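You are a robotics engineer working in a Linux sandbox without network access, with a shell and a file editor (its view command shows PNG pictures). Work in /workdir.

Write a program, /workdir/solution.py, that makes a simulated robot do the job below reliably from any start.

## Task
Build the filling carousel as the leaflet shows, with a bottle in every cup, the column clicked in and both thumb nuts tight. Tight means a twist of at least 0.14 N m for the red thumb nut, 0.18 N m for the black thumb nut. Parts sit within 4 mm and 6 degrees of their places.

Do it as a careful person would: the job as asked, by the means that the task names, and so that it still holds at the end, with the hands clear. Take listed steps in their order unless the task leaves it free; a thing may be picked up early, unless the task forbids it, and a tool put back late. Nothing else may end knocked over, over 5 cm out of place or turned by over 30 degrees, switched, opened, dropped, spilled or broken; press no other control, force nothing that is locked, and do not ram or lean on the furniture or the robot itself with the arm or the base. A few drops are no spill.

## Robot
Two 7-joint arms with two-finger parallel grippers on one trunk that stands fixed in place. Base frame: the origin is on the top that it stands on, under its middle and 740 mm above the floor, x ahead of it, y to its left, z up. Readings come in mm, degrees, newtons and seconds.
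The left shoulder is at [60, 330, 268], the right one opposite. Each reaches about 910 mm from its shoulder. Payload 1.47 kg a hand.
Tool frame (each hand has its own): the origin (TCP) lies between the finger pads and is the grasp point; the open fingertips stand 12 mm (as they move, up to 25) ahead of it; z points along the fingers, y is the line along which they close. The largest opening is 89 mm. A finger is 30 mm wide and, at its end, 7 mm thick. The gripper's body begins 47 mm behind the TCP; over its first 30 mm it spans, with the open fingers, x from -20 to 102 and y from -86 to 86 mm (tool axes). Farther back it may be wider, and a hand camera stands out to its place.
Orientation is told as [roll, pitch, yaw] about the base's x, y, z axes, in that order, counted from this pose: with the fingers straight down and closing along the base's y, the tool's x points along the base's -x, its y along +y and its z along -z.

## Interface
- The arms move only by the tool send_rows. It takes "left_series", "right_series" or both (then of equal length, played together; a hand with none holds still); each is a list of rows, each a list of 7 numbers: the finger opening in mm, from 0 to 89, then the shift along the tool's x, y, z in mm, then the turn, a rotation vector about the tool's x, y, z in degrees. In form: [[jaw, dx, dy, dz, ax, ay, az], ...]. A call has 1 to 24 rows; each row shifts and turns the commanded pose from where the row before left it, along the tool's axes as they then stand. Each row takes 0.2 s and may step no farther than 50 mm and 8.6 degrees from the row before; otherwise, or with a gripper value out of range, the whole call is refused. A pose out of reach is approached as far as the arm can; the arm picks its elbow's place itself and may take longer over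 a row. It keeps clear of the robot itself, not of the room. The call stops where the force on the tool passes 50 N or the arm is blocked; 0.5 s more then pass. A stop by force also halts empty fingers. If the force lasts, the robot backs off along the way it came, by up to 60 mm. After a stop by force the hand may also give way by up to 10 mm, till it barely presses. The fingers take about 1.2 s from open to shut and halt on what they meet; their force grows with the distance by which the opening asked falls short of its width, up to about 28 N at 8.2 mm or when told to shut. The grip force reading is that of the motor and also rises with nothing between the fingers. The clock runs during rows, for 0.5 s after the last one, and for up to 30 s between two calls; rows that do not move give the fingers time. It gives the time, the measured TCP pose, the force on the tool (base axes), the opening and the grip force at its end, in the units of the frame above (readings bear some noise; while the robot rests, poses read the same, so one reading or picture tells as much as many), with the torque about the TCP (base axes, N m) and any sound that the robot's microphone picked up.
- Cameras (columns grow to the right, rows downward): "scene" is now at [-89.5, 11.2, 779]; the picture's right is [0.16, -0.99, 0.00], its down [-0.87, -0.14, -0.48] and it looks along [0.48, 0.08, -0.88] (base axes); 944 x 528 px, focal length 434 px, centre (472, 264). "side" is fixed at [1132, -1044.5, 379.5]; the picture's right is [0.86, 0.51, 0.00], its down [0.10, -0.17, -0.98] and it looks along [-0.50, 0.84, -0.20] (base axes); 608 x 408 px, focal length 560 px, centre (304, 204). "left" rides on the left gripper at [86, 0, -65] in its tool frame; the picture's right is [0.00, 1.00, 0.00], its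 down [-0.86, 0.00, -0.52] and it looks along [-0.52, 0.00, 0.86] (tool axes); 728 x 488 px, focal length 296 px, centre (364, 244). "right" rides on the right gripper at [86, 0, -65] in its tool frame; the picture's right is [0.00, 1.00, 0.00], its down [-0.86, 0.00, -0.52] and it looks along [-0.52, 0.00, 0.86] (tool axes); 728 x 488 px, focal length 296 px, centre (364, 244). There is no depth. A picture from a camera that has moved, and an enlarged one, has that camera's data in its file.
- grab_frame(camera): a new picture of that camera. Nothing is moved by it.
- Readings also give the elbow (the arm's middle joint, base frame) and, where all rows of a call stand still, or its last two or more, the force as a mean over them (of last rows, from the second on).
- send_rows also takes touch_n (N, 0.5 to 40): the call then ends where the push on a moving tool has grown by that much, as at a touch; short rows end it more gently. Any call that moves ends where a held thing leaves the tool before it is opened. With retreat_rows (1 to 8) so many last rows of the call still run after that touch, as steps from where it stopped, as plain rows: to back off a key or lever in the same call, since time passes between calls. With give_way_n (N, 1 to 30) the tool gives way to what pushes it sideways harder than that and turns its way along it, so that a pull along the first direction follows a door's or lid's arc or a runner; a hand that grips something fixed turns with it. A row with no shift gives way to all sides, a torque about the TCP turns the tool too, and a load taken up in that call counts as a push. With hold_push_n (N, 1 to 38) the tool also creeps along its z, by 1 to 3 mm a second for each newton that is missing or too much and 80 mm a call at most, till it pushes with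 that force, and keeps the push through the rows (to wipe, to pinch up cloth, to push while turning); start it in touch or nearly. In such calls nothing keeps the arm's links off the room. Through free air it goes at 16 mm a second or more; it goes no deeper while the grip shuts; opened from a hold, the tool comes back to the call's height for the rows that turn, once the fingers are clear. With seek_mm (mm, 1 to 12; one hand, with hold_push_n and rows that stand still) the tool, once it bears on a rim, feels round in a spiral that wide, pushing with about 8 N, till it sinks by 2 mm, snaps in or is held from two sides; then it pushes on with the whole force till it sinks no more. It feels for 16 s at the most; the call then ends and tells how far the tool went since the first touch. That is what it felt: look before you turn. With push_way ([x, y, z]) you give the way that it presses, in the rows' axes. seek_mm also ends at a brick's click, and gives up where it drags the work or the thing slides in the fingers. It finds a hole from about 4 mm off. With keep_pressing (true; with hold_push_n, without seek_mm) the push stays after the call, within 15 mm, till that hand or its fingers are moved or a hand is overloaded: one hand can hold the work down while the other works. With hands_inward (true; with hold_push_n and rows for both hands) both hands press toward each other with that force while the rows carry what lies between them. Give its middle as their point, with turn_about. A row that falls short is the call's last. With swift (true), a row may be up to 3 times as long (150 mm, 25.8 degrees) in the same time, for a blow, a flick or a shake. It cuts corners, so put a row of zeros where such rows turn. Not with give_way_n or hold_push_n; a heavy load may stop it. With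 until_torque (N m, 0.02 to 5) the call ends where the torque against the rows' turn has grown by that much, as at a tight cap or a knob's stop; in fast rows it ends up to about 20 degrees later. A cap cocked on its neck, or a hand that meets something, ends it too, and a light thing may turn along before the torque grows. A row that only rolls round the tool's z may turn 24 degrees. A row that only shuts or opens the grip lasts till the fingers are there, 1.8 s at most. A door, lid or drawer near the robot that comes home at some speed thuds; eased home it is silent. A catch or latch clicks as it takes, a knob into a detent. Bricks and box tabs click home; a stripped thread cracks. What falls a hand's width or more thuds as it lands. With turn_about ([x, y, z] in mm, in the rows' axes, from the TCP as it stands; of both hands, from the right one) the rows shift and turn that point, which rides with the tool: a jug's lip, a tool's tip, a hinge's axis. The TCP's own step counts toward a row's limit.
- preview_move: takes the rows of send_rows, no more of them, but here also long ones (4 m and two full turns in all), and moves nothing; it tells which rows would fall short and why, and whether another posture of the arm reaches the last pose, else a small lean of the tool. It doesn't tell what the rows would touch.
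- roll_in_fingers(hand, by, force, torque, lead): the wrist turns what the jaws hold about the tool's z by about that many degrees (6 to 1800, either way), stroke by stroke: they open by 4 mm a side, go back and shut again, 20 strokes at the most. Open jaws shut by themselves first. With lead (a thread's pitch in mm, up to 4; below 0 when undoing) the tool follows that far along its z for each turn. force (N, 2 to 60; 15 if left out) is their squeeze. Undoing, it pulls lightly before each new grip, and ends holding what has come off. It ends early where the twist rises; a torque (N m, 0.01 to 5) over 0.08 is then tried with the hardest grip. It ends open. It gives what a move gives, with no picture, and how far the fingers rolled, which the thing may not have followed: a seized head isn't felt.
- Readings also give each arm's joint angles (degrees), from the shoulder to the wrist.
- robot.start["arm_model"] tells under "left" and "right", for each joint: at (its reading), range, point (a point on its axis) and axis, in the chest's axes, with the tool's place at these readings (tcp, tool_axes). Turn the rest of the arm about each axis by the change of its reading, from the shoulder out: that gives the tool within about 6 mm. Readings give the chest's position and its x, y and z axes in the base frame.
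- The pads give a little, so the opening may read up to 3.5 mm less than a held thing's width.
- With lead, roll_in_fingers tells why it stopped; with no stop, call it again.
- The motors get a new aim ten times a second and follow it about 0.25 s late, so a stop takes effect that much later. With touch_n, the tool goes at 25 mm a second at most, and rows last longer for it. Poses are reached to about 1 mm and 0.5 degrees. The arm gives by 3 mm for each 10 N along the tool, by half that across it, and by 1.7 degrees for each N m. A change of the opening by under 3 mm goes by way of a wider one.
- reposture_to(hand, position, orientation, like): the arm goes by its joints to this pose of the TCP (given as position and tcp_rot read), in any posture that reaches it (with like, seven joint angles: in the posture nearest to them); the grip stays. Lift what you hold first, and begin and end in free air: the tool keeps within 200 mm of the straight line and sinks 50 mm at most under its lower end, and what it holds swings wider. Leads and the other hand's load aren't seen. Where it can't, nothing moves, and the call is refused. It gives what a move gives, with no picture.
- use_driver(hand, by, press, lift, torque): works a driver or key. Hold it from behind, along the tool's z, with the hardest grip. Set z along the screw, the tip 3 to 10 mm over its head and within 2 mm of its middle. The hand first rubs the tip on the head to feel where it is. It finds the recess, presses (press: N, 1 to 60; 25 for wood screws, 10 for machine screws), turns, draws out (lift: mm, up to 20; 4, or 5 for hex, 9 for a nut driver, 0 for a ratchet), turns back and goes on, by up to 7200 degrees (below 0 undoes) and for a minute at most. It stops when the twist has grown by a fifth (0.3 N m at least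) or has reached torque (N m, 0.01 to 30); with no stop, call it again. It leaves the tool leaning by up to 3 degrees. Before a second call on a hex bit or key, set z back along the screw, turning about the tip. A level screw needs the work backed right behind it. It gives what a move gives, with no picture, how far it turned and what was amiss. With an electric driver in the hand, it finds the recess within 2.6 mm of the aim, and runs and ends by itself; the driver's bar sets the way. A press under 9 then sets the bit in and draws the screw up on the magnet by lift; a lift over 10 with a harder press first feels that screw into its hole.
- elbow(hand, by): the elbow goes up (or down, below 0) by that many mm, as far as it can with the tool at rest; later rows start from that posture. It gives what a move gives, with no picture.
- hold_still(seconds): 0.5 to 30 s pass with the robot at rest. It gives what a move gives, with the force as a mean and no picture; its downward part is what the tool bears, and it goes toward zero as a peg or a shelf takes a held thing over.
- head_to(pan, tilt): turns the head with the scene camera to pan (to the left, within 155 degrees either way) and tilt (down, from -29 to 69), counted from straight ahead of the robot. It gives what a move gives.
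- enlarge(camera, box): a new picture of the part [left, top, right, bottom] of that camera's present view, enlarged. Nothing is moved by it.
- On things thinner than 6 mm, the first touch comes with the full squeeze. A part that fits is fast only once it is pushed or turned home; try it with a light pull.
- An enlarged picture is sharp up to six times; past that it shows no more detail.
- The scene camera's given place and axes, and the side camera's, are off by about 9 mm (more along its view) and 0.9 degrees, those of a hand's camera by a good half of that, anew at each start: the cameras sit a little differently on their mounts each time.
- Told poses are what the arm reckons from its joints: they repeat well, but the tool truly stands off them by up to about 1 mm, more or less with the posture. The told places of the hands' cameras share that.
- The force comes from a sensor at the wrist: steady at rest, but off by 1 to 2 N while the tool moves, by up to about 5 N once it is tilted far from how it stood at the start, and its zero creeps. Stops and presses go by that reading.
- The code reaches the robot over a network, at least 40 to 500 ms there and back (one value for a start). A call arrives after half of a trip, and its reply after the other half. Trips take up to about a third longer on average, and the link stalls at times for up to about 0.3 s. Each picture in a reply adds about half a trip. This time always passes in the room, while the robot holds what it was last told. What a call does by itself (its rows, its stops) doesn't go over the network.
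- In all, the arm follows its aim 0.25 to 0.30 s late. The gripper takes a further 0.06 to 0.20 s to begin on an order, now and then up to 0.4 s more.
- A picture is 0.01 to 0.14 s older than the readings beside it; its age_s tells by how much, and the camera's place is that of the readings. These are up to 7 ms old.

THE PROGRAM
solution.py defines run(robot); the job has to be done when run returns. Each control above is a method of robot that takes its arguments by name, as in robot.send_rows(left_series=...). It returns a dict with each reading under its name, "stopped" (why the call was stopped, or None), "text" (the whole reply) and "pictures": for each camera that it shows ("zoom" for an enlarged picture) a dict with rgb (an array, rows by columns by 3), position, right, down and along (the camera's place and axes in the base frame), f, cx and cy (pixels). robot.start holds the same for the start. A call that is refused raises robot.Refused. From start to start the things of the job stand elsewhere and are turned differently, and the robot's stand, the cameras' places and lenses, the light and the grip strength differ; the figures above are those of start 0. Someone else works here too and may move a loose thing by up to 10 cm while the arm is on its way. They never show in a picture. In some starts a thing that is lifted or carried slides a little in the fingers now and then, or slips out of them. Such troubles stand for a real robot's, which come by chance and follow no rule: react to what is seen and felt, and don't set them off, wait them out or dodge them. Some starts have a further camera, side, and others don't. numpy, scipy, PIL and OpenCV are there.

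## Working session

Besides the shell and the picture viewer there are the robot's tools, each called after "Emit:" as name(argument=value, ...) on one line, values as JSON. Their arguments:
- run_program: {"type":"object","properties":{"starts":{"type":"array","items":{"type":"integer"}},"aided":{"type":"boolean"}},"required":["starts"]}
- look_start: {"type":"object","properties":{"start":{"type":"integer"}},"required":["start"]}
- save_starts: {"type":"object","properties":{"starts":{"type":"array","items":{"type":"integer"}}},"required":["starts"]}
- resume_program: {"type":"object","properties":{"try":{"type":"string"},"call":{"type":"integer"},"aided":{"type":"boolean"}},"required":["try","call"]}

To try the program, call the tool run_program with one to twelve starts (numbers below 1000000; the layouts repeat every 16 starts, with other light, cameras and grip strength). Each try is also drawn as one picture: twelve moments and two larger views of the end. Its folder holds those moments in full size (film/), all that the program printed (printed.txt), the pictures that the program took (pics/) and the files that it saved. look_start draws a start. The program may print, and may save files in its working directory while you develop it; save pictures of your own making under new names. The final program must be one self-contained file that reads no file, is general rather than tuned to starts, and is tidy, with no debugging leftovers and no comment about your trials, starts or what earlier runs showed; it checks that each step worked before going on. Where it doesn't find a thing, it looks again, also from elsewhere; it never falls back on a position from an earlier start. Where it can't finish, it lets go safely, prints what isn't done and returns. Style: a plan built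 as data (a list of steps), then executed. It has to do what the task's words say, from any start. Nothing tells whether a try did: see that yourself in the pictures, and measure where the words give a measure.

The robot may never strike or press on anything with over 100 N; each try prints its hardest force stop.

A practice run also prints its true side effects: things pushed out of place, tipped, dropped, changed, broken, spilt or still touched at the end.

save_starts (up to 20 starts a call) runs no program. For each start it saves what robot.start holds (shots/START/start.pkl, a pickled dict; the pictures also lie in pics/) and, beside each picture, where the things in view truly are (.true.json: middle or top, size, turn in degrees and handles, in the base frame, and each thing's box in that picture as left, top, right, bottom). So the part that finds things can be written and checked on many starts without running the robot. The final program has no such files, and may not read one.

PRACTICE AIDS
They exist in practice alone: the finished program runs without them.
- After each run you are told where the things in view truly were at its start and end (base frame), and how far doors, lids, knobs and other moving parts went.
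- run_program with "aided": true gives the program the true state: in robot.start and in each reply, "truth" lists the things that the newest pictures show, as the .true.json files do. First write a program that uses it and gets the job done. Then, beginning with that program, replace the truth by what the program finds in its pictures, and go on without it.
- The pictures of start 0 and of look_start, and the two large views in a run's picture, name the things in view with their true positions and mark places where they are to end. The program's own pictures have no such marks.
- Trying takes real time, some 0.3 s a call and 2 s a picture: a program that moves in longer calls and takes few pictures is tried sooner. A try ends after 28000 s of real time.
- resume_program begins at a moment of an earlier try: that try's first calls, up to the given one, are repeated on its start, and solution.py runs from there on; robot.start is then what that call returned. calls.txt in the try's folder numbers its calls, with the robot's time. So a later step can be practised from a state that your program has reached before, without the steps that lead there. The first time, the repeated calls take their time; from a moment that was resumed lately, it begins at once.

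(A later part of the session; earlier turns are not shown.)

```bash
cd /workdir && cat src/b_arm.py src/f_hand.py
```

```text
# ---------------------------------------------------------------- the arms' joints and bodies

DOWN = np.diag([-1.0, 1.0, -1.0])
CROSS = np.array([np.cross(np.eye(3), axis) for axis in np.eye(3)])


def tool_pose(position, rot):
    return pose(position, Rotation.from_euler("xyz", rot, degrees=True).as_matrix() @ DOWN)


def tool_rot(T):
    return Rotation.from_matrix(T[:3, :3] @ DOWN).as_euler("xyz", degrees=True)


class Joints:
    """Forward and inverse kinematics of one arm, from the model that the robot tells."""

    def __init__(self, start, side):
        model = start["arm_model"][side]
        chest = pose(start["chest position"], np.array(start["chest axes"]).T)
        self.zero = np.array(model["at"], float)
        self.low, self.high = np.array(model["range"], float).T
        self.points = apply(chest, model["point"])
        self.axes = unit(np.array(model["axis"], float) @ chest[:3, :3].T)
        self.tool = tool_pose(start[side + "_position"], start[side + "_tcp_rot"])
        self.cross = self.cross_of(self.axes)

    def forward(self, q):
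        """The tool's pose, and a point on each joint's axis with that axis."""
        t = np.radians(q - self.zero)[:, None, None]
        steps = np.tile(np.eye(4), (7, 1, 1))
        steps[:, :3, :3] += np.sin(t) * self.cross + (1 - np.cos(t)) * self.cross @ self.cross
        steps[:, :3, 3] = self.points - np.einsum("nij,nj->ni", steps[:, :3, :3], self.points)
        for k in range(1, 7):
            steps[k] = steps[k - 1] @ steps[k]
        points = np.einsum("nij,nj->ni", steps[:, :3, :3], self.points) + steps[:, :3, 3]
        return steps[6] @ self.tool, points, np.einsum("nij,nj->ni", steps[:, :3, :3], self.axes)

    def rates(self, T, points, axes):
        return np.vstack([np.einsum("nij,nj->in", self.cross_of(axes), (T[:3, 3] - points) / 300), axes.T])

    def solve(self, goal, q, rounds=30):
        """The joint angles that reach the goal with the least motion from q, or None."""
        q = np.array(q, float)
        for _ in range(rounds):
            T, points, axes = self.forward(q)
            twist = cv2.Rodrigues(goal[:3, :3] @ T[:3, :3].T)[0].ravel()
            error = np.r_[(goal[:3, 3] - T[:3, 3]) / 300, twist]
            if np.abs(error).max() < 1e-3:
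                return q
            J = self.rates(T, points, axes)
            step = np.degrees(J.T @ np.linalg.solve(J @ J.T + 1e-3 * np.eye(6), error))
            q += step * min(1, 30 / max(np.abs(step).max(), 1e-9))
        return None

    @staticmethod
    def cross_of(axes):
        return np.einsum("nk,kij->nij", axes, CROSS)

    def slack(self, q):
        """How far the nearest joint is from its end; the elbow is also kept off the straight, and the hand off the forearm."""
        return float(min((q - self.low).min(), (self.high - q).min(), q[3] - 22, 122 - q[5]))

    def trace(self, q, poses):
        """The postures that the arm takes when it follows these poses from q, or None if it cannot."""
        postures = []
        for T in poses:
            last, q = q, self.solve(T, q, rounds=8)
            if q is None or np.abs(q - last).max() > 35 or self.slack(q) < min(7, self.slack(last) - 0.1):
                return None
            postures.append(q)
        return postures

    def postures(self, goal):
        """Postures that reach the goal, with the elbow swung step by step to either side."""
        toward = goal[:3, 3] - 220 * goal[:3, 2] - self.points[1]
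        seed = np.array([self.axes[0][2] * np.degrees(np.arctan2(toward[1], toward[0])), 0, 0, 115, 0, 70, 0])
        seed[6] = self.roll_to(goal, seed)
        middle = self.solve(goal, seed)
        if middle is None:
            return []
        found = [middle]
        for sense in (-1, 1):
            q, way = middle, sense * np.array([-1, 0, 1, 0, 0, 0, 0])
            for _ in range(8):
                idle = np.linalg.svd(self.rates(*self.forward(q)))[2][-1]
                way = idle * np.sign(idle @ way)
                q = self.solve(goal, q + 20 * way, rounds=6)
                if q is None:
                    break
                found.append(q)
        return [q for q in (wrap(q) * (1, 1, 1, 0, 1, 1, 1) + q * (0, 0, 0, 1, 0, 0, 0) for q in found) if self.slack(q) > 7]

    def roll_to(self, goal, q):
        T, _, axes = self.forward(q)
        return float(np.degrees(np.arctan2(np.cross(T[:3, 0], goal[:3, 0]) @ axes[6], T[:3, 0] @ goal[:3, 0])))


def fingertip(opening):
    """How far the fingertips stand ahead of the TCP; the fingers swing on 55 mm links."""
    return np.sqrt(55.0 ** 2 - (opening / 2 - 8.94) ** 2) - 30.04


def balls(a, b, radius, spacing=None):
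    """Rows of (x, y, z, radius) along a line."""
    a, b = np.array([*a, radius], float), np.array([*b, radius], float)
    n = int(np.linalg.norm(b - a) / (spacing or radius * 0.7)) + 1
    return a + (b - a) * (np.arange(n + 1) / n)[:, None]


def finger_balls(opening):
    """Both fingers with their links, in the tool's frame."""
    y, tip = opening / 2, fingertip(opening)
    rows = [balls((-13.5, y + out, tip - back), (13.5, y + out, tip - back), 1.5, 4)
            for out, back in [(1.5, 1.5), (5.5, 1.5), (1.5, 6), (5.5, 6), (12.5, 10), (12.5, 15)]]
    rows += [balls((-8, y + 7, tip - back), (8, y + 7, tip - back), 7) for back in (14, 21, 28, 35)]
    rows += [balls((x, y + 12, tip - 42), (x, y + 27, tip - 60), 12) for x in (-5, 5)]
    rows += [balls((x, y + 27, tip - 62), (x, 45, -92), 14) for x in (-5, 5)]
    rows += [balls((x, y + 11, tip - 46), (x, 20, -76), 9) for x in (-8, 8)]
    one = np.vstack(rows)
    return np.vstack([one, one * (1, -1, 1, 1)])


BODY_BALLS = np.vstack([balls((0, -22, -78), (0, 22, -78), 22), balls((0, -18, -108), (0, 18, -108), 40),
                        balls((0, 0, -125), (0, 0, -160), 44), balls((35, 0, -125), (88, 0, -88), 13),
                        *[balls((22, y, -62), (70, y, -66), 16, 16) for y in (-10, 10)],
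                        balls((90, -6, -72), (90, 6, -72), 21), balls((-46, -6, -108), (-46, 6, -108), 30)])


@lru_cache(maxsize=None)
def hand_balls(opening):
    return np.vstack([finger_balls(opening), BODY_BALLS])


def placed(T, rows):
    return np.c_[apply(T, rows[:, :3]), rows[:, 3]]


def placed_all(poses, rows):
    points = np.einsum("nij,kj->nki", poses[:, :3, :3], rows[:, :3]) + poses[:, None, :3, 3]
    return np.c_[points.reshape(-1, 3), np.tile(rows[:, 3], len(poses))]


def post_room(poses, opening):
    """For each tool pose, how far the gripper is outside the berth that the robot gives the posts of its arms."""
    y = opening / 2
    half = np.array([(-2, 1.2 * y, 27.5, 23), (-1.5, 52 + 0.14 * y, -37, 24), (0, 0, -97, 74), (83, 0, -51, 20), (1, 59 + y / 2, -53, 20)])
    hand = placed_all(np.reshape(poses, (-1, 4, 4)), np.vstack([half, half * (1, -1, 1, 1)]))
    posts = np.array([(60, side, z, radius) for side in (-330, 330) for z, radius in ((60, 65.5), (125, 61.5), (190, 60))])
    return (cdist(hand[:, :3], posts[:, :3]) - hand[:, 3:] - posts[:, 3]).reshape(-1, 60).min(1)


def link_balls(points, axes):
    """The arm as four groups of balls: the post from its foot up, the upper arm, the forearm and the wrist."""
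    shoulder, top, elbow, wrist, flange = points[[1, 2, 3, 4, 6]]
    up, along = unit(top - shoulder), axes[4] * np.sign(axes[4] @ (wrist - elbow))
    bend = wrist - along * ((wrist - elbow) @ along)
    above = flange + axes[6] * ((wrist - flange) @ axes[6])
    lobe = shoulder - 68 * np.sign(shoulder[1]) * axes[1]
    post = [(*shoulder[:2], -10, 64), balls((*shoulder[:2], 32), shoulder, 54)]
    upper = [balls(shoulder, lobe, 52), balls(lobe, lobe + 110 * up, 46), balls(shoulder + 125 * up, top - 30 * up, 54),
             balls(elbow - 38 * axes[3], elbow + 38 * axes[3], 56)]
    fore = [balls(bend + 50 * along, wrist - 60 * along, 52)]
    end = [balls(wrist - 25 * axes[5], wrist + 25 * axes[5], 50), balls(above, flange, 48)]
    return [np.vstack(group) for group in (post, upper, fore, end)]


def apart(a, b):
    """The least room between two sets of balls."""
    return float((cdist(a[:, :3], b[:, :3]) - a[:, 3:] - b[:, 3]).min())


# ---------------------------------------------------------------- moving a hand

WIDE = 89.0
TRAVEL_ROOM = 12.0
LINK_ROOM = 6.0
ELBOW_ROOM = 105.0  # the arm may swing its elbow a little by itself
SWEEP = np.array([1, 1, 1, 1, 0.7, 0.7, 0.4])  # how much room a turn of each joint takes
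CAMERA = pose((86, 0, -65), np.array([[0, 1, 0], [-0.8566, 0, -0.516], [-0.516, 0, 0.8566]]).T)


def upright(x, y, z, yaw):
    return tool_pose((x, y, z), (0, 0, yaw))


def by_a_post(T):
    return post_room(T, 40)[0] < 20


def behind_the_leaflet(T):
    return T[0, 3] < 160 and T[2, 3] < 120


def winding_way(start, goal, free, hints):
    """Postures that lead through a tight place, or None: free turns branch out from both ends till they meet,
    first toward the postures of the hints and then at random."""
    trees, tips = ([[start]], [[goal]]), [start[None], goal[None]]

    def grow(side, aim):
        way = trees[side][np.linalg.norm((tips[side] - aim) * SWEEP, axis=1).argmin()]
        for q in np.linspace(way[-1], aim, int(np.linalg.norm((aim - way[-1]) * SWEEP) / 12) + 2)[1:]:
            if not free(way[-1], q):
                break
            way, tips[side] = [*way, q], np.vstack([tips[side], q])
            trees[side].append(way)
        return way

    chance, aims = np.random.default_rng(len(hints)), [*hints, *hints[::-1]]
    for k in range(1500):
        side = k % 2
        aim = aims[k // 2] if k // 2 < len(aims) else chance.choice(tips[side]) + chance.normal(0, 70, 7) / SWEEP
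        branch = grow(side, aim)
        match = grow(1 - side, branch[-1])
        if np.allclose(branch[-1], match[-1]):
            return straightened((branch + match[-2::-1])[::1 - 2 * side], free)
    return None


def straightened(way, free):
    """The way without those postures that can be cut."""
    if len(way) < 3:
        return way
    ahead = next(k for k in range(len(way) - 1, 0, -1) if k == 1 or free(way[0], way[k]))
    return [way[0], *straightened(way[ahead:], free)]


class Hand:
    def __init__(self, robot, side, scene):
        self.robot, self.side, self.scene = robot, side, scene
        self.sign = 1 if side == "left" else -1
        self.joints = Joints(robot.start, side)
        self.home = upright(400, 470 * self.sign, 300, 90 * self.sign)
        self.other = None
        self.camera = Camera(side)
        self.load = self.hold = self.grip = self.base = None
        self.tried, self.barred, self.trail, self.heard = [], [], [], ""
        self.read(robot.start)
        self.aim, self.jaw = self.at, WIDE

    def read(self, reply):
        self.at = tool_pose(reply[self.side + "_position"], reply[self.side + "_tcp_rot"])
        self.q = np.array(reply[self.side + "_joint angles"], float)
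        self.width = float(reply[self.side + "_width"])
        self.force = np.array(reply[self.side + "_force"], float)
        self.moment = np.array(reply[self.side + "_moment"], float)
        self.heard += str(reply.get("heard") or "")
        return reply

    def ask(self, control, **arguments):
        try:
            return getattr(self.robot, control)(**arguments)
        except self.robot.Refused as refusal:
            raise Trouble(f"{control} was refused ({refusal})")

    def call(self, control, **arguments):
        """Runs a control that takes this hand by name and may leave it anywhere."""
        reply = self.read(self.ask(control, hand=self.side, **arguments))
        self.aim = self.at
        return reply

    def series(self, poses):
        """The rows that take the hand from its aim through these poses."""
        rows = [[self.jaw, *difference(A, B).round(4).tolist()] for A, B in zip([self.aim, *poses], poses)]
        return {self.side + "_series": rows}

    def send(self, poses, **options):
        return self.read(self.ask("send_rows", **self.series(poses), **options))

    def check_reach(self, *goals):
        if "fall short" in self.ask("preview_move", **self.series(goals))["text"]:
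            raise Trouble(f"the {self.side} arm would fall short")

    def may_take(self, T, opening):
        """Whether the robot lets its gripper, with this opening, come as near to its posts as this pose is."""
        if not by_a_post(T):
            return True
        if self.jaw != opening:
            self.open(opening)
        return "no clear posture" not in self.ask("preview_move", **self.series([T]))["text"]

    def move(self, *goals, step=45.0, swing=8.4, **options):
        """Goes along straight lines through the goals; gives the last reply."""
        poses, last = [], self.aim
        for goal in goals:
            poses += [last] * bool(poses) + chain(last, [goal], step, swing)
            last = goal
        for first in range(0, len(poses), 24):
            part = poses[first:first + 24]
            reply = self.send(part, **options)
            off = difference(part[-1], self.at)
            strayed = np.linalg.norm(off[:3]) > 2.5 or np.linalg.norm(off[3:]) > 1.5
            self.aim = self.at if strayed or reply["stopped"] else nudge(part[-1], 0.25 * off)
            self.feel_load()
            if reply["stopped"]:
                break
        return reply

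    def feel_load(self):
        """Makes sure that the fingers still hold what they took."""
        if self.load and self.width < self.grip.width - self.grip.give - 4:
            thing, self.load = self.load, None
            thing.pose = self.at @ self.hold
            raise Lost(f"the {thing.kind.name} slipped out of the fingers", thing)

    def go(self, *goals, **how):
        """A move that has to arrive."""
        reply = self.move(*goals, **how)
        if not reply["stopped"] and 2.5 < gap(self.at, goals[-1]) < 15:
            reply = self.move(goals[-1], **how)
        if reply["stopped"] or gap(self.at, goals[-1]) > 4:
            raise Trouble(f"the {self.side} hand did not get there ({reply['stopped'] or 'out of reach'})")

    def open(self, opening):
        self.jaw = float(np.clip(opening, 0, WIDE))
        return self.send([self.aim])

    def clear_view(self):
        if not self.load and self.jaw < WIDE:
            self.open(WIDE)

    def look(self, box=None):
        """A picture from this hand, or of the part of its view that the box holds."""
        if self.load:
            self.load.pose = self.at @ self.hold
        reply = self.ask("enlarge", camera=self.side, box=box) if box else self.ask("grab_frame", camera=self.side)
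        links = link_balls(*self.joints.forward(self.q)[1:])[:3]
        blockers = np.vstack([placed(self.at, finger_balls(self.width)), *links, self.other.body(), HEAD_POST])
        return View(reply["pictures"]["zoom" if box else self.side], self.camera, blockers)

    def box_round(self, at, radius):
        """The part of the picture that holds a ball, or None where that is nearly all of it."""
        whole = self.robot.start["pictures"][self.side]
        size = np.array(whole["rgb"].shape[1::-1])
        x, y, z = apply(inverse(nudge(self.at @ CAMERA, self.camera.mount)), at)
        if z < 1.2 * radius:
            return None
        half = size / size[1] * max(whole["f"] * radius * (x * x + y * y + z * z) / z ** 3, size[1] / 8)
        if half[1] > 0.42 * size[1]:
            return None
        middle = np.clip(np.array([x, y]) / z * whole["f"] + (whole["cx"], whole["cy"]), half, size - half)
        return [int(round(v)) for v in (*(middle - half), *(middle + half))]

    # ---- room

    def body(self):
        T, points, axes = self.joints.forward(self.q)
        return np.vstack([*link_balls(points, axes), placed(T, hand_balls(round(self.width))[::4])])

    def may_roll(self):
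        """Whether the shoulder, which swings inward by itself while the fingers roll a nut, then stays off the leaflet."""
        return self.sign * self.scene.one(LEAFLET).middle[1] < 12

    def tool_balls(self, opening):
        """The hand, with what it holds, in the tool's frame."""
        skin = apply(self.hold, self.load.kind.shape.skin) if self.load else np.zeros((0, 3))
        return np.vstack([hand_balls(round(opening)), np.c_[skin, np.zeros(len(skin))]])

    def link_room(self, postures, opening):
        """The room of the links among the things, and of the arm to itself and to the other arm."""
        fixed, tool = np.vstack([self.other.body(), HEAD_POST]), self.tool_balls(opening)
        coarse = np.vstack([tool[tool[:, 3] > 10], tool[tool[:, 3] <= 10][::8]])
        room, moving = 40.0, []
        for q in postures:
            T, points, axes = self.joints.forward(q)
            post, upper, fore, wrist = link_balls(points, axes)
            hand = placed(T, coarse)
            moving += [upper, fore, wrist, (*points[3], ELBOW_ROOM)]
            room = min(room, apart(np.vstack([upper, fore, wrist, hand]), fixed) - 20, post_room(T, opening)[0] + 10,
                       apart(np.vstack([fore, wrist]), post) - 34, apart(np.vstack([wrist, hand]), upper) - 30)
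        return min(room, float(self.scene.room(np.vstack(moving)).min()) - 6)

    def tool_room(self, poses, tool, skip=()):
        """The least room of the hand at each of these poses."""
        return self.scene.room(placed_all(np.array(poses), tool), (self.load, *skip)).reshape(len(poses), -1).min(1)

    def judge(self, ends, opening):
        """A test of whether postures on a way between these two are free; near its ends it may be as tight as there."""
        tool, link_need = self.tool_balls(opening), min(LINK_ROOM, self.link_room(ends[:1], opening) - 2)

        def survey(postures):
            poses = np.array([self.joints.forward(q)[0] for q in postures])
            return poses[:, :3, 3], np.c_[self.tool_room(poses, tool), post_room(poses, opening)]

        def passes(postures):
            if self.link_room(postures[::-2], opening) < link_need:
                return False
            places, rooms = survey(postures)
            needs = end_rooms - 1.5 + 0.1 * cdist(places, end_places)[..., None]
            return (rooms >= np.minimum(needs.min(1), TRAVEL_ROOM)).all()

        end_places, end_rooms = survey(ends)
        return passes

    # ---- ways

    def arches(self, start, goal):
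        """Ways over the things between two poses, lowest first, turning either way round."""
        whole = rotation_vector(goal[:3, :3] @ start[:3, :3].T)
        spins = [0] if abs(whole[2]) < 30 else [0, -360 * np.sign(whole[2])]
        opening = np.array([400, 250 * self.sign, 0])
        lowest = max(start[2, 3], goal[2, 3])
        for detour in (False, True):
            for height in lowest + np.array([0, 30, 60, 100, 150]):
                A, B = raised(start, height - start[2, 3]), raised(goal, height - goal[2, 3])
                for spin in spins:
                    middles = [pose(between(A, B, s)[:3, 3], (turn(Z, spin * s) @ between(A, B, s))[:3, :3]) for s in (1 / 3, 2 / 3)]
                    if detour:
                        middles = [pose((T[:3, 3] + opening + height * Z) / 2, T[:3, :3]) for T in middles]
                    way = [start, *([] if detour else [A]), *(middles if spin or detour else []), B, goal]
                    yield [T for before, T in zip(way, way[1:]) if np.abs(T - before).max() > 0.01] or [goal]

    def arch(self, goal, opening, then):
        """The first free way of straight lines to the goal after which the arm can go on through then."""
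        for way in self.arches(self.at, goal):
            postures = self.joints.trace(self.q, chain(self.at, way, 18, 8))
            if postures and self.can_go_on(postures[-1], then, opening) and self.judge([self.q, postures[-1]], opening)(postures):
                return way
        return None

    def can_go_on(self, q, then, opening):
        if self.link_room([q], opening) < LINK_ROOM:
            return False
        postures = self.joints.trace(q, chain(self.joints.forward(q)[0], then, 40, 8)) if then else [q]
        return bool(postures) and self.link_room(postures, opening) >= LINK_ROOM

    def postures(self, goal, opening, then=()):
        """The postures at the goal from which the arm can go on through then, best first."""
        def cost(q):
            return (-min(self.link_room([q], opening), 25) - 0.5 * min(self.joints.slack(q), 30)
                    + 0.04 * np.abs(q - self.q).sum() + 0.04 * abs(q[2]))
        return (q for q in sorted(self.joints.postures(goal), key=cost) if self.can_go_on(q, then, opening))

    def stops(self, q):
        """Runs of postures that lead from q out into the open: upward, outward, or to an upright upper arm."""
        T = self.joints.forward(q)[0]
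        goals = [*(raised(T, max(height - T[2, 3], 30)) for height in (230, 330)), pose((400, 300 * self.sign, 320), T[:3, :3])]
        lifts = [v for v in (self.joints.solve(goal, q) for goal in goals) if v is not None and self.joints.slack(v) > 3]
        hub = q * (1, 0, 1, 0, 0, 0, 1) + (0, 0, 0, 100, 0, 80, 0)
        return [[], [hub], *[[v] for v in lifts], *[[v, hub] for v in lifts]]

    def swing_way(self, q, opening):
        """Postures through which the joints can turn from where they are to q, or None."""
        passes = self.judge([self.q, q], opening)

        @lru_cache(maxsize=None)
        def free(a, b):
            postures = list(np.linspace(a, b, int(np.abs(np.subtract(a, b)).max() / 4) + 2)[1:])
            return self.joints.slack(postures[-1]) > 3 and passes(postures)

        ways = [[self.q, *a, *b[::-1], q] for a, b in itertools.product(self.stops(self.q), self.stops(q))]
        ways.sort(key=lambda way: np.abs(np.diff(way, axis=0)).sum() + 30 * len(way))
        way = next((way for way in ways if all(free(tuple(a), tuple(b)) for a, b in zip(way, way[1:]))), None)
        if not way and any(behind_the_leaflet(self.joints.forward(end)[0]) for end in (self.q, q)):
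            way = winding_way(self.q, q, lambda a, b: free(tuple(a), tuple(b)), self.trail)
            self.trail = way or self.trail
        return way and way[1:]

    def travel(self, goal, then=(), posture=None):
        """Takes the hand to the goal through free air, in a posture from which it can go on through then."""
        opening = max(self.width, self.jaw)
        if self.tool_room([goal], self.tool_balls(opening))[0] < -2:
            raise Trouble(f"there is no room for the {self.side} hand")
        near = gap(self.at, goal) < 150 and np.linalg.norm(difference(self.at, goal)[3:]) < 100
        way = self.arch(goal, opening, then) if self.load or (near and posture is None) else None
        if way:
            return self.go(*way, step=35 if self.load else 48)
        for q in itertools.chain([] if posture is None else [posture], self.postures(goal, opening, then)):
            way = self.swing_way(q, opening)
            if way:
                return self.swing(way, goal)
        way = self.arch(goal, opening, then)
        if not way:
            raise Trouble(f"the {self.side} hand has no free way")
        self.go(*way)

    def swing(self, way, goal):
        """Turns the joints through these postures, in pieces short enough to stay on the checked way."""
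        pieces = [q for a, b in zip([self.q, *way], way)
                  for q in np.linspace(a, b, int(np.abs((b - a) * SWEEP).max() / 50) + 2)[1:]]
        for q in pieces:
            T = goal if q is pieces[-1] else self.joints.forward(q)[0]
            reply = self.call("reposture_to", position=T[:3, 3].tolist(), orientation=tool_rot(T).tolist(), like=q.tolist())
            self.feel_load()
            if reply["stopped"] or gap(self.at, T) > 5:
                raise Trouble(f"the {self.side} arm did not get there ({reply['stopped'] or 'out of reach'})")
            self.aim = T

    def parked(self):
        return gap(self.at, self.home) < 20

    def park(self):
        if not self.parked():
            self.travel(self.home)
```

```bash
cd /workdir && cat dev/lobe.py; cat dev/t_log.py; cat src/e_scene.py; grep -n "LEAFLET" src/*.py; ls runs/050_start241 | head -30
```

```text
# room between each arm's links and the leaflet at the logged views
exec(open('/workdir/dev/lib.py').read())
for run in sys.argv[1:]:
    run=os.path.basename(run)
    ns=sorted(int(os.path.basename(f)[:-4]) for f in glob.glob(f'/workdir/runs/{run}/views/*.pkl'))
    s0=pickle.load(open(f'/workdir/shots/{int(run.split("start")[1])%16}/start.pkl','rb')); out=[]
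    for n in ns:
        d=pickle.load(open(f'/workdir/runs/{run}/views/{n}.pkl','rb')); J=Joints(s0,d['side']); Lp=next(T for k,T,b in d['things'] if k=='leaflet')
        T,p,a=J.forward(d['q']); rows=link_balls(p,a)[1]; r=(LEAFLET.shape.distance(apply(inverse(Lp),rows[:,:3]))-rows[:,3]).min()
        if r<12: out.append(f"{n}{d['side'][0]} {r:.0f} {d['q'][:3].round().astype(int)}")
    print(run,round(Lp[1,3]),' | '.join(out))


# ======== dev logging (not part of the solution)
import pickle as _pk, time as _tm, builtins as _bi, os as _os
_LOG = open('log.txt', 'w', buffering=1); _N = [0, 0.0]
np.set_printoptions(precision=1, suppress=True, linewidth=200)
def print(*a): _bi.print(f'[{_N[0]} {_N[1]:.0f}s]', *a, file=_LOG)
class _Robot:
    def __init__(s, r): s.r = r; s.start = r.start; s.Refused = r.Refused; s.truth = r.start.get('truth')
    def __getattr__(s, name):
        f = getattr(s.r, name)
        def g(**k):
            try: rep = f(**k)
            except s.Refused as e:
                print('REFUSED', name, e); raise
            _N[0] += 1; _N[1] = rep.get('time_s', _N[1])
            if rep.get('truth'): s.truth = rep['truth']
            h = k.get('hand') or ('left' if 'left_series' in k else 'right')
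            opt = ' '.join(f'{a[:5]}={b if not isinstance(b,float) else round(b,2)}' for a, b in k.items() if a in ('touch_n', 'hold_push_n', 'torque', 'until_torque'))
            words = [l for l in rep.get('text', '').split('\n') if l and not any(l.startswith(w) for w in ('left_', 'right_', 'time_s', 'chest', 'head pan', 'truth', 'left joints', 'right joints'))]
            words = ' / '.join(words).replace('the force on the tool changed by as much as was asked', 'TOUCH').replace("; the commanded pose now lies on the row's line, as far along as the tool got", '').replace('; the commanded pose is now the measured one', '').replace('stopped in row', 'row').replace(' tool went since the first touch', '')
            if name == 'reposture_to' and np.abs(np.array(rep[h + '_joint angles']) - k['like']).max() > 4: print('  SWERVE', h, np.array(k['like']).round(), np.array(rep[h + '_joint angles']).round())
            if 'short' in words: print('  SHORT', name, words[:300])
            elif name in ('send_rows', 'roll_in_fingers', 'reposture_to', 'hold_still') and (opt or rep['stopped'] or 'heard' in words or 'leant' in words):
                print('  ' if 'heard' in words or 'leant' in words or rep['stopped'] and 'TOUCH' not in words else '    ', name[:4], h[0], opt, '|', words[:300], '| F', np.array(rep[h + '_force']), 'w', rep[h + '_width'], 'at', np.array(rep[h + '_position']))
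            return rep
        return g
def _wrap(name, before=None, after=None):
    f = globals()[name]
    def g(*a, **k):
        st = before(*a, **k) if before else None; t0 = _tm.process_time()
        r = f(*a, **k)
        if after: after(st, r, _tm.process_time() - t0, *a, **k)
        return r
    globals()[name] = g
_S = {}
_look = Hand.look
def _look2(self, box=None):
    v = _look(self, box); v.n = _N[0]; _S['view'] = v; _S['hands'] = (self, self.other) if self.sign > 0 else (self.other, self)
    _os.makedirs('views', exist_ok=True)
    cv2.imwrite(f'views/{_N[0]}.png', v.rgb[..., ::-1], [cv2.IMWRITE_PNG_COMPRESSION, 1])
    _pk.dump(dict(side=self.side, told=v.told, f=v.f, centre=v.centre, blockers=v.blockers, mount=self.camera.mount, white=self.camera.white, at=self.at, width=self.width, q=self.q,
                  things=_things(self.scene), load=self.scene.things.index(self.load) if self.load else None, truth=self.robot.truth), open(f'views/{_N[0]}.pkl', 'wb'))
    return v
Hand.look = _look2
def _things(scene): return [(TRAYS.index(t.kind) if t.kind in TRAYS else t.kind.name, t.pose, t.built) for t in scene.things]
def _err(thing):
    tr = _S['hands'][0].robot.truth
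    if not tr: return ''
    tr = tr['things'] if isinstance(tr, dict) else tr
    key = thing.kind.name.replace('funnel arm', 'l arm').replace('funnel', 'r funnel')
    c = [np.array(t['centre']) - thing.middle for t in tr if key in t['name']]
    return 'err ' + str(min(c, key=np.linalg.norm)) if c else ''
def _d(A, B, kind):
    return np.r_[apply(B, kind.shape.middle) - apply(A, kind.shape.middle), rotation_vector(B[:3, :3] @ A[:3, :3].T)]
_wrap('survey', None, lambda st, r, t, scene, hands: print('survey', f'{t:.0f}cpu', [k.name for k in PARTS if len(scene.all(k)) < k.count], [h.camera.mount for h in hands]))
_wrap('choose_grasp', None, lambda st, g, t, hand, thing, *a, **k: print('==', thing.kind.name, thing.middle.round(), f't{angle(thing.pose[:3,2],Z):.0f}', hand.side, g and f'cost {g.cost:.1f} w{g.grip.width} slant {angle((thing.pose@g.tool)[:3,2],-Z):.0f} tip {apply(g.tool,fingertip(g.grip.width)*Z)}', f'{t:.0f}cpu'))
_wrap('track', lambda scene, thing, views: thing.pose, lambda st, r, t, scene, thing, views: print('     track', _d(st, thing.pose, thing.kind), '%.2f %.2f' % likeness(views[-1:], thing.kind, thing.pose, scene.hider(thing))))
_wrap('check_hold', lambda hand, *a: hand.hold, lambda st, r, t, hand, *a: print('     hold' if r < 1.5 else ' SLID', hand.load.kind.name, _d(st, hand.hold, hand.load.kind), 'w', hand.width, _err(hand.load), 'g', -hand.at[2, :3], '%.2f %.2f' % likeness([_S['view']], hand.load.kind, hand.load.pose, hand.scene.hider(hand.load))))
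_wrap('check_base', lambda hand, onto: (hand.scene.one(BASE).pose, onto.pose), lambda st, r, t, hand, onto: print('     base', _d(st[0], hand.scene.one(BASE).pose, BASE)[[0, 1, 5]], 'onto', _d(st[1], onto.pose, onto.kind)))
_wrap('sink', None, lambda st, r, t, hand, T: print('     sink', round(r, 1)))
_wrap('seek', lambda hand, push: hand.at, lambda st, r, t, hand, push: None)
_wrap('tighten', None, lambda st, r, t, hand, twist: print('   tighten', r, _S.pop('mz', None)))
_mv = Hand.move
def _mv2(self, *a, **k):
    r = _mv(self, *a, **k)
    if self.jaw == 0 and not self.load: _S.setdefault('mz', []).append(float(self.moment[2]))
    return r
Hand.move = _mv2
def _seat(st, r, t, scene, thing, views):
    hid = scene.hider(thing); T = fit(views, thing.kind.shape, thing.pose, (0.5, 0.5, 0.25, 0.7, 0.7, 2), hid, (4, 2, 1, 0.6))
    print('     sits' if r else ' DOUBT', thing.kind.name, _d(thing.pose, T, thing.kind), '%.2f %.2f' % likeness(views, thing.kind, T, hid), _err(thing))
_wrap('sits', None, _seat)
_wrap('find_base_again', lambda scene, hand: scene.one(BASE).pose, lambda st, r, t, scene, hand: print('base again', _d(st, scene.one(BASE).pose, BASE)))
_wrap('take_stock', lambda scene, *a: {t: t.pose for t in scene.things}, lambda st, r, t, scene, *a: print('stock', f'{t:.0f}cpu', 'gone', [x.kind.name for x in st if x not in scene.things], 'new', [(x.kind.name, x.middle.round().tolist(), round(angle(x.pose[:3, 2], Z))) for x in scene.things if x not in st], 'missing', [k.name for k in PARTS if len(scene.all(k)) < k.count]))
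_wrap('put_down', lambda hand, *a: hand.load, lambda st, r, t, *a: print('put down', st.middle.round(), round(angle(st.pose[:3, 2], Z))))
_wrap('winding_way', None, lambda st, r, t, *a: print('   winding', r and len(r), f'{t:.0f}cpu'))
_sd = Hand.send
def _sd2(self, poses, **k):
    qs = None if k else self.joints.trace(self.q, poses)
    r = _sd(self, poses, **k)
    if qs and not r['stopped'] and np.abs(qs[-1] - self.q).max() > 6: print('  DRIFT', self.side, qs[-1].round(), self.q.round())
    return r
Hand.send = _sd2
_run = run
def run(robot):
    t0 = _tm.time()
    try: _run(_Robot(robot))
    except Exception:
        import traceback; print(traceback.format_exc()); _bi.print('CRASH', traceback.format_exc()[-300:])
    import resource
    print('END', _N)
    _bi.print('calls', _N[0], 'sim', round(_N[1]), 'cpu', round(_tm.process_time()), 'real', round(_tm.time() - t0), 'MB', resource.getrusage(0).ru_maxrss // 1000)


# ---------------------------------------------------------------- what stands where

WALL_X = -176.0
HEAD_POST = np.vstack([balls((-50, 0, 0), (-55, 0, 120), 60), balls((-60, 0, 120), (-115, 0, 700), 38), (-100, 0, 770, 70)])


class Trouble(Exception):
    """A step did not work out as planned."""


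class Lost(Trouble):
    """A part is not where it was thought to be."""

    def __init__(self, words, thing):
        super().__init__(words)
        self.thing = thing


@dataclass(eq=False)
class Thing:
    kind: Kind
    pose: np.ndarray
    built: bool = False

    @property
    def middle(self):
        return apply(self.pose, self.kind.shape.middle)


class Scene:
    def __init__(self):
        self.things = []

    def all(self, kind):
        return [thing for thing in self.things if thing.kind is kind]

    def one(self, kind):
        return next(iter(self.all(kind)), None)

    def missing(self, kind):
        return kind.count - len(self.all(kind))

    def loose(self, *kinds):
        return [thing for thing in self.things if thing.kind in (kinds or PARTS) and not thing.built]

    def move_base(self, T):
        """Sets the base at this pose, with all that is built on it."""
        moved = T @ inverse(self.one(BASE).pose)
        for thing in self.things:
            if thing.built:
                thing.pose = moved @ thing.pose

    def room(self, rows, skip=(), table=True):
        """The room between each ball and the nearest thing, the table or the wall; 40 mm at most."""
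        points, radii = rows[:, :3], rows[:, 3]
        room = np.minimum(points[:, 0] - WALL_X - radii, 40)
        if table:
            room = np.minimum(room, points[:, 2] - radii)
        low, high = points.min(0) - radii.max() - 40, points.max(0) + radii.max() + 40
        for thing in self.things:
            shape, middle = thing.kind.shape, thing.middle
            if thing in skip or (middle + shape.radius < low).any() or (middle - shape.radius > high).any():
                continue
            local = apply(inverse(thing.pose), points)
            near = np.maximum(local - shape.high, shape.low - local).max(1) - radii < room
            if near.any():
                room[near] = np.minimum(room[near], shape.distance(local[near]) - radii[near])
        return room

    def point_room(self, points, skip=(), table=True):
        return self.room(np.c_[points, np.zeros(len(points))], skip, table)

    def floor(self, spots):
        """The spots raised to the top of the tray, the base plate or the built-in turntable that lies there."""
        spots = spots * (1, 1, 0)
        for thing in self.things:
            height = {BASE: PLATE_TOP, TRAYS[0]: 4, TRAYS[1]: 4, TURNTABLE: 24 * thing.built}.get(thing.kind)
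            if height:
                on = thing.kind.shape.distance(apply(inverse(thing.pose), spots * (1, 1, 0) + (height - 1.5) * Z)) < 0
                spots[on, 2] = np.maximum(spots[on, 2], height)
        return spots

    def hider(self, *skip):
        return lambda points, eye: self.hides(points, eye, skip)

    def hides(self, points, eye, skip=()):
        """Which points lie behind some thing for this eye."""
        hidden = np.zeros(len(points), bool)
        way = unit(points - eye)
        for thing in self.things:
            if thing not in skip and len(points):
                shape, toward = thing.kind.shape, thing.middle - eye
                if toward @ toward - (way @ toward).max() ** 2 < shape.radius ** 2:
                    back = inverse(thing.pose)
                    hidden |= shape.hides(apply(back, points), apply(back, eye), skin=-0.5)
        return hidden
src/c_kit.py:150:LEAFLET = Kind("leaflet", Shape(
src/f_hand.py:182:        return self.sign * self.scene.one(LEAFLET).middle[1] < 12
src/g_find.py:254:            T = find_fixture([view], LEAFLET, (220, -150), (310, 150))
src/g_find.py:256:                yield (score + agreement([view], LEAFLET.shape, T)[0]) / 2, T
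src/g_find.py:285:    leaflet, unseen = Thing(LEAFLET, find_leaflet(hands[0].robot)), Thing(UNSEEN, np.eye(4))
calls.txt
film
film.png
log.txt
pics
printed.txt
solution.py
views
```

```bash
cd /workdir && cat src/i_work.py
```

```text
# ---------------------------------------------------------------- taking a part

def close_look(hand, thing, T=None):
    shape = thing.kind.shape
    return hand.look(hand.box_round(apply(thing.pose if T is None else T, shape.middle), shape.radius + 8))


def track(scene, thing, views):
    """Refits a loose part to views that were just taken."""
    kind, hidden = thing.kind, scene.hider(thing)
    starts = [thing.pose, *(shift(*offset) @ thing.pose for offset in 3 * RIM[::3] if len(views) == 1)]
    poses = [settle(scene, views, kind, T, hidden, spread=(4, 4, 2, 3, 3, 4), reaches=(6, 3, 1.5, 0.8)) for T in starts]
    T = max(poses, key=lambda T: likeness(views, kind, T, hidden)[0] - 0.005 * kind.shape.stray(thing.pose, T))
    score, seen = likeness(views[-1:], kind, T, hidden)
    if score < LIKELY and seen > 0.3:
        raise Lost(f"the {kind.name} is not where it was", thing)
    thing.pose = T


def widest_opening(hand, thing, grip, poses):
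    """An opening with as much play round the part as its neighbours allow."""
    def room(play):
        way = np.array(chain(poses[0], poses[1:], 4, 8))
        rows = placed_all(inverse(thing.pose) @ way, hand_balls(round(grip.width + 2 * play)))
        own = thing.kind.shape.distance(rows[:, :3]) - rows[:, 3]
        return min(hand.scene.room(placed_all(way, padded_hand(grip.width + 2 * play)), [thing]).min(), own.min())

    enough = min(room(PLAY) - 0.3, 2.5)
    return grip.width + 2 * next((play for play in (10, 7, 5) if room(play) >= enough and not by_a_post(poses[-1])), PLAY)


def pick(hand, thing, grasp):
    def poses():
        return fetch_poses(thing, thing.pose @ grasp.tool)

    name, width, planned = thing.kind.name, grasp.grip.width, thing.pose
    opening = widest_opening(hand, thing, grasp.grip, poses()[1:3])
    hand.tried.append(poses()[2])
    hand.open(opening)
    hand.travel(poses()[0], poses()[1:], grasp.posture)
    views = [close_look(hand, thing)]
    track(hand.scene, thing, views)
    if thing.kind.shape.stray(planned, thing.pose) > 7:
        raise Trouble(f"the {name} lies otherwise than it seemed")
    hand.check_reach(*poses()[1:])
    hand.go(poses()[1])
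    views.append(close_look(hand, thing))
    track(hand.scene, thing, views)
    near, T, up = poses()[1:]
    hand.go(near)
    hand.move(T, touch_n=7)
    arrived = gap(hand.at, T) < 2.5
    if arrived:
        hand.open(0)
    if not arrived or not -3.6 - grasp.grip.give < hand.width - width < 2.5:
        hand.barred.append(T)
        hand.open(opening)
        hand.move(backed(hand.aim, gap(near, hand.aim) + 20))
        raise Lost(f"the fingers did not {'get' if arrived else 'reach'} the {name}", thing)
    hand.load, hand.hold, hand.grip = thing, inverse(grasp.tool), grasp.grip
    if grasp.grip.give and hand.width < width - grasp.grip.give / 2:
        hand.hold, hand.grip = hand.hold @ turn(Z, wrap(jaw_azimuth(grasp.tool), 90)), thing.kind.grips[0]
    if hand.move(between(T, up, 8 / gap(T, up)), touch_n=12)["stopped"]:
        hand.move(T)
        let_go(hand, thing)
        raise Trouble(f"the {name} is held fast")
    hand.go(up, step=20)


# ---------------------------------------------------------------- setting a part

TIP_ROOM = 4.0  # between the fingertips and what a nut is screwed onto


@dataclass(eq=False)
class Step:
    """seat: the part's pose on the thing onto which it goes. rise: how far above the seat it is still free.
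    drop: how far above the seat it is let go. twist: the least torque for a nut. part: set once the step is done."""
    action: Callable
    kind: Kind
    onto: Kind
    seat: np.ndarray
    rise: float
    drop: float = 0.0
    twist: float = 0.0
    part: Thing = None

    def suits(self, hand, grip, tools):
        """Which tool poses in the part's frame will do: a nut has to be held along its axis, by a hand that may roll it."""
        along = (tools[..., 2, 2] < -0.999) & (np.linalg.norm(tools[..., :2, 3], axis=-1) < 2) & hand.may_roll()
        return (along | (not self.twist)) & (not grip.give)


def blended(old, new, shape, noise, share):
    """A new measurement, drawn toward the old one where the two differ by no more than noise."""
    return new if shape.stray(old, new) > noise else between(old, new, share)


def check_hold(hand):
    """Measures how the part sits in the fingers; gives how far it has slid."""
    thing, kind, hidden = hand.load, hand.load.kind, hand.scene.hider(hand.load)
    views, pads = [close_look(hand, thing, hand.at @ hand.hold)], hand.at @ shift(z=15)
    spin = 3 if kind.symmetry and not hand.grip.sides else 0.2

    def fitted(leeway, dx=0, dz=0, pitch=0):
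        start = nudge(pads, (dx, 0, dz, 0, pitch, 0)) @ inverse(pads) @ thing.pose
        T = fit(views, kind.shape, start, (leeway, 0.2, leeway, 0.3, 1.5 * leeway, spin), hidden, (5, 2.5, 1.2, 0.6), pads)
        return likeness(views, kind, T, hidden)[0], T

    score, T = fitted(0.25)
    still = kind.shape.stray(thing.pose, T) < 1.5
    if score < SURE or not still:
        others = [fitted(2.5, *slide) for slide in itertools.product((-6, 0, 6), (-5, 0, 5, 10), (-10, 0, 10))]
        score, T = max([(score + 0.06 * still, T), *others], key=lambda pair: pair[0])
    if score < 0.8 * LIKELY:
        raise Trouble(f"the {kind.name} does not sit in the fingers as it should")
    slid = kind.shape.stray(thing.pose, T)
    thing.pose, hand.hold = T, inverse(hand.at) @ T
    return slid


def check_base(hand, onto):
    """Measures the base, with all that is built on it, and the part that is to take the next one."""
    scene, base = hand.scene, hand.scene.one(BASE)
    views, hidden = [hand.look()], scene.hider(base)
    T = fit(views, BASE.shape, base.pose, (3, 3, 0, 0, 0, 1), hidden, (5, 2.5, 1.2))
    score, seen = agreement(views, BASE.shape, T, hidden)
    if score < LIKELY and seen > 0.3:
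        raise Lost("the base is not where it was", base)
    if views[0].frame[2, 2] < -0.6 and score > LIKELY:
        hand.base = blended(base.pose, T, BASE.shape, 5, 0.35)
        scene.move_base(hand.base)
    if onto is not base:
        views, shape, hidden = [close_look(hand, onto)], onto.kind.shape, scene.hider(onto)
        T = fit(views, shape, onto.pose, (1, 1, 0, 0, 0, 2), hidden, (3, 1.5, 0.7))
        if agreement(views, shape, T, hidden)[0] > LIKELY:
            onto.pose = blended(onto.pose, T, shape, 3, 0.6)


def seek(hand, push):
    """Feels round for the hole while pressing straight down."""
    down = -Z @ hand.at[:3, :3]
    reply = hand.send([hand.aim] * 6, hold_push_n=push, seek_mm=4, push_way=down.tolist())
    hand.aim = hand.at
    hand.feel_load()
    return reply


def sink(hand, T):
    """Lowers the part by touch to just past the tool pose T; gives how far above T it came to rest."""
    hand.move(raised(hand.aim, T[2, 3] - 3.5 - hand.aim[2, 3]), touch_n=6)
    return hand.at[2, 3] - T[2, 3]


def insert(hand, step, T):
    """Lowers the part onto its seat, feeling for the way in wherever it bears on a rim."""
    home = min(0.45 * step.rise, 5)
    for _ in range(4):
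        before = hand.at[2, 3]
        if sink(hand, T) < home:
            return
        seek(hand, 10)
        if hand.at[2, 3] > before - 1.5:
            break
    raise Trouble(f"the {step.kind.name} does not go down onto its seat")


def lock(hand, step, T):
    """Dips the pin into the nearest notch, draws the turntable by it over the hole, and inserts it."""
    scene, turntable, shape = hand.scene, hand.scene.one(TURNTABLE), TURNTABLE.shape
    views, hidden, stud = [hand.look()], scene.hider(turntable), scene.one(BASE).pose @ STUD
    poses = [fit(views, shape, turntable.pose @ turn(Z, yaw), (0.5, 0.5, 0, 0, 0, 8), hidden, (8, 5, 2.5, 1)) for yaw in range(-30, 30, 10)]
    turntable.pose = max(poses, key=lambda T: agreement(views, shape, T, hidden)[0])
    askew = wrap(heading(inverse(stud) @ turntable.pose), 60)
    if abs(askew) > 1:
        arc = [stud @ turn(Z, yaw) @ inverse(stud) @ T for yaw in np.linspace(askew, 0, int(abs(askew) / 6) + 2)]
        hand.go(raised(arc[0], step.rise + 4), step=20)
        insert(hand, step, raised(arc[0], 15.5))
        hand.go(*(raised(U, 13) for U in arc[1:]), step=3, swing=2)
    insert(hand, step, T)
    turntable.pose = stud @ shift(z=turntable.pose[2, 3])


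def press(hand, push):
    hand.move(raised(hand.aim, -push / 2), touch_n=push)


def click(hand, step, T):
    """Pushes the column down till it is heard to snap in, or else holds against a light pull."""
    hand.heard = ""
    insert(hand, step, T)
    for push in (12, 24, 36):
        if "snap" in hand.heard:
            return
        press(hand, push)
    holds = hand.move(raised(hand.aim, 10), step=0.5, touch_n=4)["stopped"]
    press(hand, 24)
    if not holds:
        raise Trouble("the column does not click in")


def roll(hand, turns, **options):
    """Rolls a nut on, or off for turns below 0; gives why that stopped early, if it did."""
    reply = hand.call("roll_in_fingers", by=360 * turns, lead=PITCH if turns > 0 else -PITCH, **options)
    hand.jaw = hand.width
    return reply["stopped"]


def screw(hand, step, T):
    """Runs the nut down its thread and pulls it tight; takes it off again where that fails."""
    if sink(hand, T) > step.rise + 1.5:
        seek(hand, 8)
    if hand.at[2, 3] - T[2, 3] > step.rise + 1.5:
        raise Trouble(f"the {step.kind.name} does not find its thread")
    thing, hand.load = hand.load, None
    thing.pose = T @ hand.hold
    roll(hand, 2, torque=1.2 * step.twist)
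    lift = thing.pose[2, 3] + TIP_ROOM + fingertip(hand.grip.width) - T[2, 3]
    hand.go(raised(hand.aim, lift))
    T, hand.hold = raised(T, lift), shift(z=lift) @ hand.hold
    for _ in range(6):
        stopped, above = roll(hand, 5, torque=1.2 * step.twist), hand.at[2, 3] - T[2, 3]
        if stopped and above > 3:
            break
        if above < -1.5:
            hand.go(raised(hand.aim, -above))
        if stopped and tighten(hand, step.twist):
            return
    for _ in range(4):
        roll(hand, -5, force=28)
        if hand.width < hand.grip.width + 2:
            hand.load, hand.jaw = thing, 0.0
            break
    raise Trouble(f"the {step.kind.name} does not come tight")


def tighten(hand, twist):
    """Turns the nut on with the hardest grip; gives whether the wrist felt well more than the twist.

    It ends with a push, which keeps what the nut sits on clicked in.
    """
    if not hand.joints.trace(hand.q, chain(hand.aim, [hand.aim @ turn(Z, 50)], 20, 8)):
        hand.go(hand.aim @ turn(Z, -60))
    rest, most, opening = hand.moment[2], 0.0, hand.jaw
    hand.open(0)
    for _ in range(16):
        hand.move(hand.aim @ turn(Z, 2.5))
        most = max(most, hand.moment[2] - rest)
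        if most > twist + 0.1:
            break
    press(hand, 12)
    hand.open(opening)
    hand.aim = hand.at
    return most > 1.15 * twist


def let_go(hand, thing):
    hand.load = None
    hand.open(max(hand.jaw, hand.grip.width + 2 * PLAY))
    hand.aim = hand.at
    hand.go(backed(hand.aim, stand_off(thing, hand.at) + 20), step=20)


def seat_poses(scene, step):
    seat = raised(scene.one(step.onto).pose @ step.seat, step.drop)
    return [seat @ T for T in step.kind.turns()]


def place(hand, step):
    """Takes the held part to its seat, does the step's action, lets go and looks whether it sits."""
    scene, thing, onto = hand.scene, hand.load, hand.scene.one(step.onto)
    scene.move_base(hand.base)
    end = choose_end(hand, seat_poses(scene, step), step.rise) if step.suits(hand, hand.grip, inverse(hand.hold)) else None
    if end is None:
        put_down(hand)
        raise Trouble(f"the {step.kind.name} could not be set as it was held")
    seat = inverse(onto.pose) @ end
    above, *then = set_poses(end @ inverse(hand.hold), step.rise)
    hand.tried.append(then[0])
    hand.travel(above, then)
    if check_hold(hand) > 4 or not step.suits(hand, hand.grip, inverse(hand.hold)):
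        raise Trouble(f"the {thing.kind.name} has slid in the fingers")
    check_base(hand, onto)
    T = onto.pose @ seat @ inverse(hand.hold)
    hand.check_reach(*set_poses(T, step.rise))
    hand.go(raised(T, step.rise + 25))
    hand.go(raised(T, step.rise + 4), step=20)
    step.action(hand, step, T)
    thing.pose = onto.pose @ step.seat
    let_go(hand, thing)
    if not sits(scene, thing, [close_look(hand, thing)]):
        check_seat(hand, thing)
    thing.built, step.part = True, thing


def sits(scene, thing, views):
    """Whether the views bear out that the part is where it belongs."""
    kind, hidden = thing.kind, scene.hider(thing)
    T = fit(views, kind.shape, thing.pose, (0.5, 0.5, 0.25, 0.7, 0.7, 2), hidden, (4, 2, 1, 0.6))
    return likeness(views, kind, T, hidden)[0] > LIKELY and near_enough(kind, thing.pose, T, 2.5, 1.5, 3)


def near_enough(kind, A, B, aside, above, tilt):
    off = apply(B - A, kind.shape.middle)
    return np.linalg.norm(off[:2]) < aside and abs(off[2]) < above and angle(A[:3, 2], B[:3, 2]) < tilt


def check_seat(hand, thing):
    """Looks at a doubtful part from all sides."""
    kind, hidden = thing.kind, hand.scene.hider(thing)
    views = views_round(hand, thing.middle, kind.shape.radius + 25, max(200, 370 - thing.middle[2]))
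    if not views or sits(hand.scene, thing, views):
        return
    poses = [fit(views, kind.shape, raised(thing.pose, up), (3, 3, 4, 6, 6, 6), hidden, (8, 5, 2.5, 1.2, 0.6)) for up in (0, 6, 12, 18)]
    T = max(poses, key=lambda T: likeness(views, kind, T, hidden)[0])
    score, seen = likeness(views, kind, T, hidden)
    if score < 0.8 * LIKELY and seen > 0.8:
        raise Lost(f"the {kind.name} is not on its seat", thing)
    if score > LIKELY and not near_enough(kind, thing.pose, T, 6, 3.5, 5):
        thing.pose = T
        raise Trouble(f"the {kind.name} sits askew")


def put_down(hand, rests=None):
    """Sets what the hand holds on a free spot, in the first of the rests that the hold allows."""
    thing = hand.load
    ends = (choose_end(hand, rest_ends(hand, thing, rest), 10) for rest in rests or thing.kind.landings())
    end = next((end for end in ends if end is not None), None)
    if end is None:
        raise Trouble(f"there is no spot for the {thing.kind.name}")
    above, *then = set_poses(end @ inverse(hand.hold), 10)
    hand.travel(above, then)
    with suppress(Trouble):
        check_hold(hand)
    T = end @ inverse(hand.hold)
    hand.go(raised(T, 22))
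    hand.move(raised(T, -6), touch_n=3)
    thing.pose = hand.at @ hand.hold
    let_go(hand, thing)
    track(hand.scene, thing, [close_look(hand, thing)])


# ---------------------------------------------------------------- one step

def next_part(scene, hands, kind):
    """The loose part of this kind that has the most room round it; it is searched for where none is known."""
    for _ in range(2):
        if not scene.loose(kind):
            look_everywhere(scene, hands)
    if not scene.loose(kind):
        raise Trouble(f"the {kind.name} was not found")
    return max(scene.loose(kind), key=lambda thing: thing.middle[0])


def in_turn(hands, thing):
    """Each hand, the nearer first, with the other one out of the way."""
    for hand in sorted(hands, key=lambda hand: -hand.sign * thing.middle[1]):
        hand.other.park()
        yield hand


def take(scene, hands, step, thing):
    """Picks the part up in a grasp that can set it; gives the hand, or None where there is no such grasp."""
    for hand in in_turn(hands, thing):
        grasp = choose_grasp(hand, thing, seat_poses(scene, step), step.rise, partial(step.suits, hand))
        if grasp:
            pick(hand, thing, grasp)
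            return hand
    return None


def move_aside(hands, thing):
    """Takes the part to an open spot and sets it there as upright as one grasp allows."""
    known = {}
    for rest in thing.kind.landings():
        for hand in in_turn(hands, thing):
            grasp = choose_grasp(hand, thing, rest_ends(hand, thing, rest), 10, step=5, known=known)
            if grasp:
                pick(hand, thing, grasp)
                return put_down(hand, [rest])
    raise Lost(f"neither hand can take the {thing.kind.name}", thing)


def back_off(hand):
    """Takes the hand up out of whatever it was doing."""
    if not hand.load and hand.jaw < hand.width + 3:
        hand.open(hand.width + 8)
    hand.aim = hand.at
    if hand.load:
        hand.move(raised(hand.at, max(min(175 - (hand.at @ hand.hold)[2, 3], 120), 0) if near_base(hand) else 0), step=15)
    else:
        hand.move(backed(hand.at, 40), step=20)


def near_base(hand):
    return np.linalg.norm((hand.at[:3, 3] - hand.scene.one(BASE).middle)[:2]) < 130


def recover(scene, hands, trouble):
    """Brings the hands into the open, and finds what was lost."""
    for hand in hands:
        if not hand.parked():
            back_off(hand)
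    if isinstance(trouble, Lost) and trouble.thing.kind is BASE:
        find_base_again(scene, max(hands, key=lambda hand: hand.load is not None))
    elif isinstance(trouble, Lost) and trouble.thing in scene.things:
        scene.things.remove(trouble.thing)
        look_round(scene, hands, trouble.thing.middle)


def carry_out(scene, hands, step):
    """Does one step, trying again in other ways where something goes wrong."""
    troubles, said, with_this_hold = [], [], 0
    for hand in hands:
        hand.tried, hand.barred = [], []
    for _ in range(16):
        try:
            while troubles:
                recover(scene, hands, troubles.pop())
            hand = next((hand for hand in hands if hand.load), None)
            if hand and with_this_hold >= 3:
                put_down(hand)
                continue
            if not hand:
                thing, with_this_hold = next_part(scene, hands, step.kind), 0
                hand = take(scene, hands, step, thing)
                if not hand:
                    move_aside(hands, thing)
                    continue
            with_this_hold += 1
            return place(hand, step)
        except Trouble as trouble:
            print(f"{step.kind.name}: {trouble}")
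            troubles.append(trouble)
            said.append(str(trouble))
            if said.count(said[-1]) > 5:
                break
    raise Trouble(f"the {step.kind.name} could not be built in")


def inspect(scene, hands, plan):
    """Looks over the whole carousel and reopens the steps whose parts have left their seats."""
    hand, base = max(hands, key=lambda hand: not hand.parked()), scene.one(BASE)
    views = views_round(hand, apply(base.pose, (10, 0, 90)), 135, 350)
    scene.move_base(fit(views, BASE.shape, base.pose, (3, 3, 0, 0, 0, 1), scene.hider(base), (5, 2.5, 1.2)) if views else base.pose)
    for step in plan:
        thing = step.part
        shows = agreement(views, step.kind.shape, thing.pose, scene.hider(thing))[1] > 1
        if shows and not sits(scene, thing, views):
            try:
                check_seat(hand, thing)
            except Trouble as trouble:
                print(f"{step.kind.name}: {trouble}")
                thing.built, step.part = False, None
                recover(scene, hands, trouble)


def leave(hands):
    """Sets down what is still held and takes the hands away."""
    for hand in sorted(hands, key=Hand.parked):
        with suppress(Trouble):
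            if hand.load:
                back_off(hand)
                put_down(hand)
        with suppress(Trouble):
            if hand.load:
                hand.move(raised(hand.at, -hand.at[2, 3]), touch_n=3)
                let_go(hand, hand.load)
        with suppress(Trouble):
            hand.park()
```

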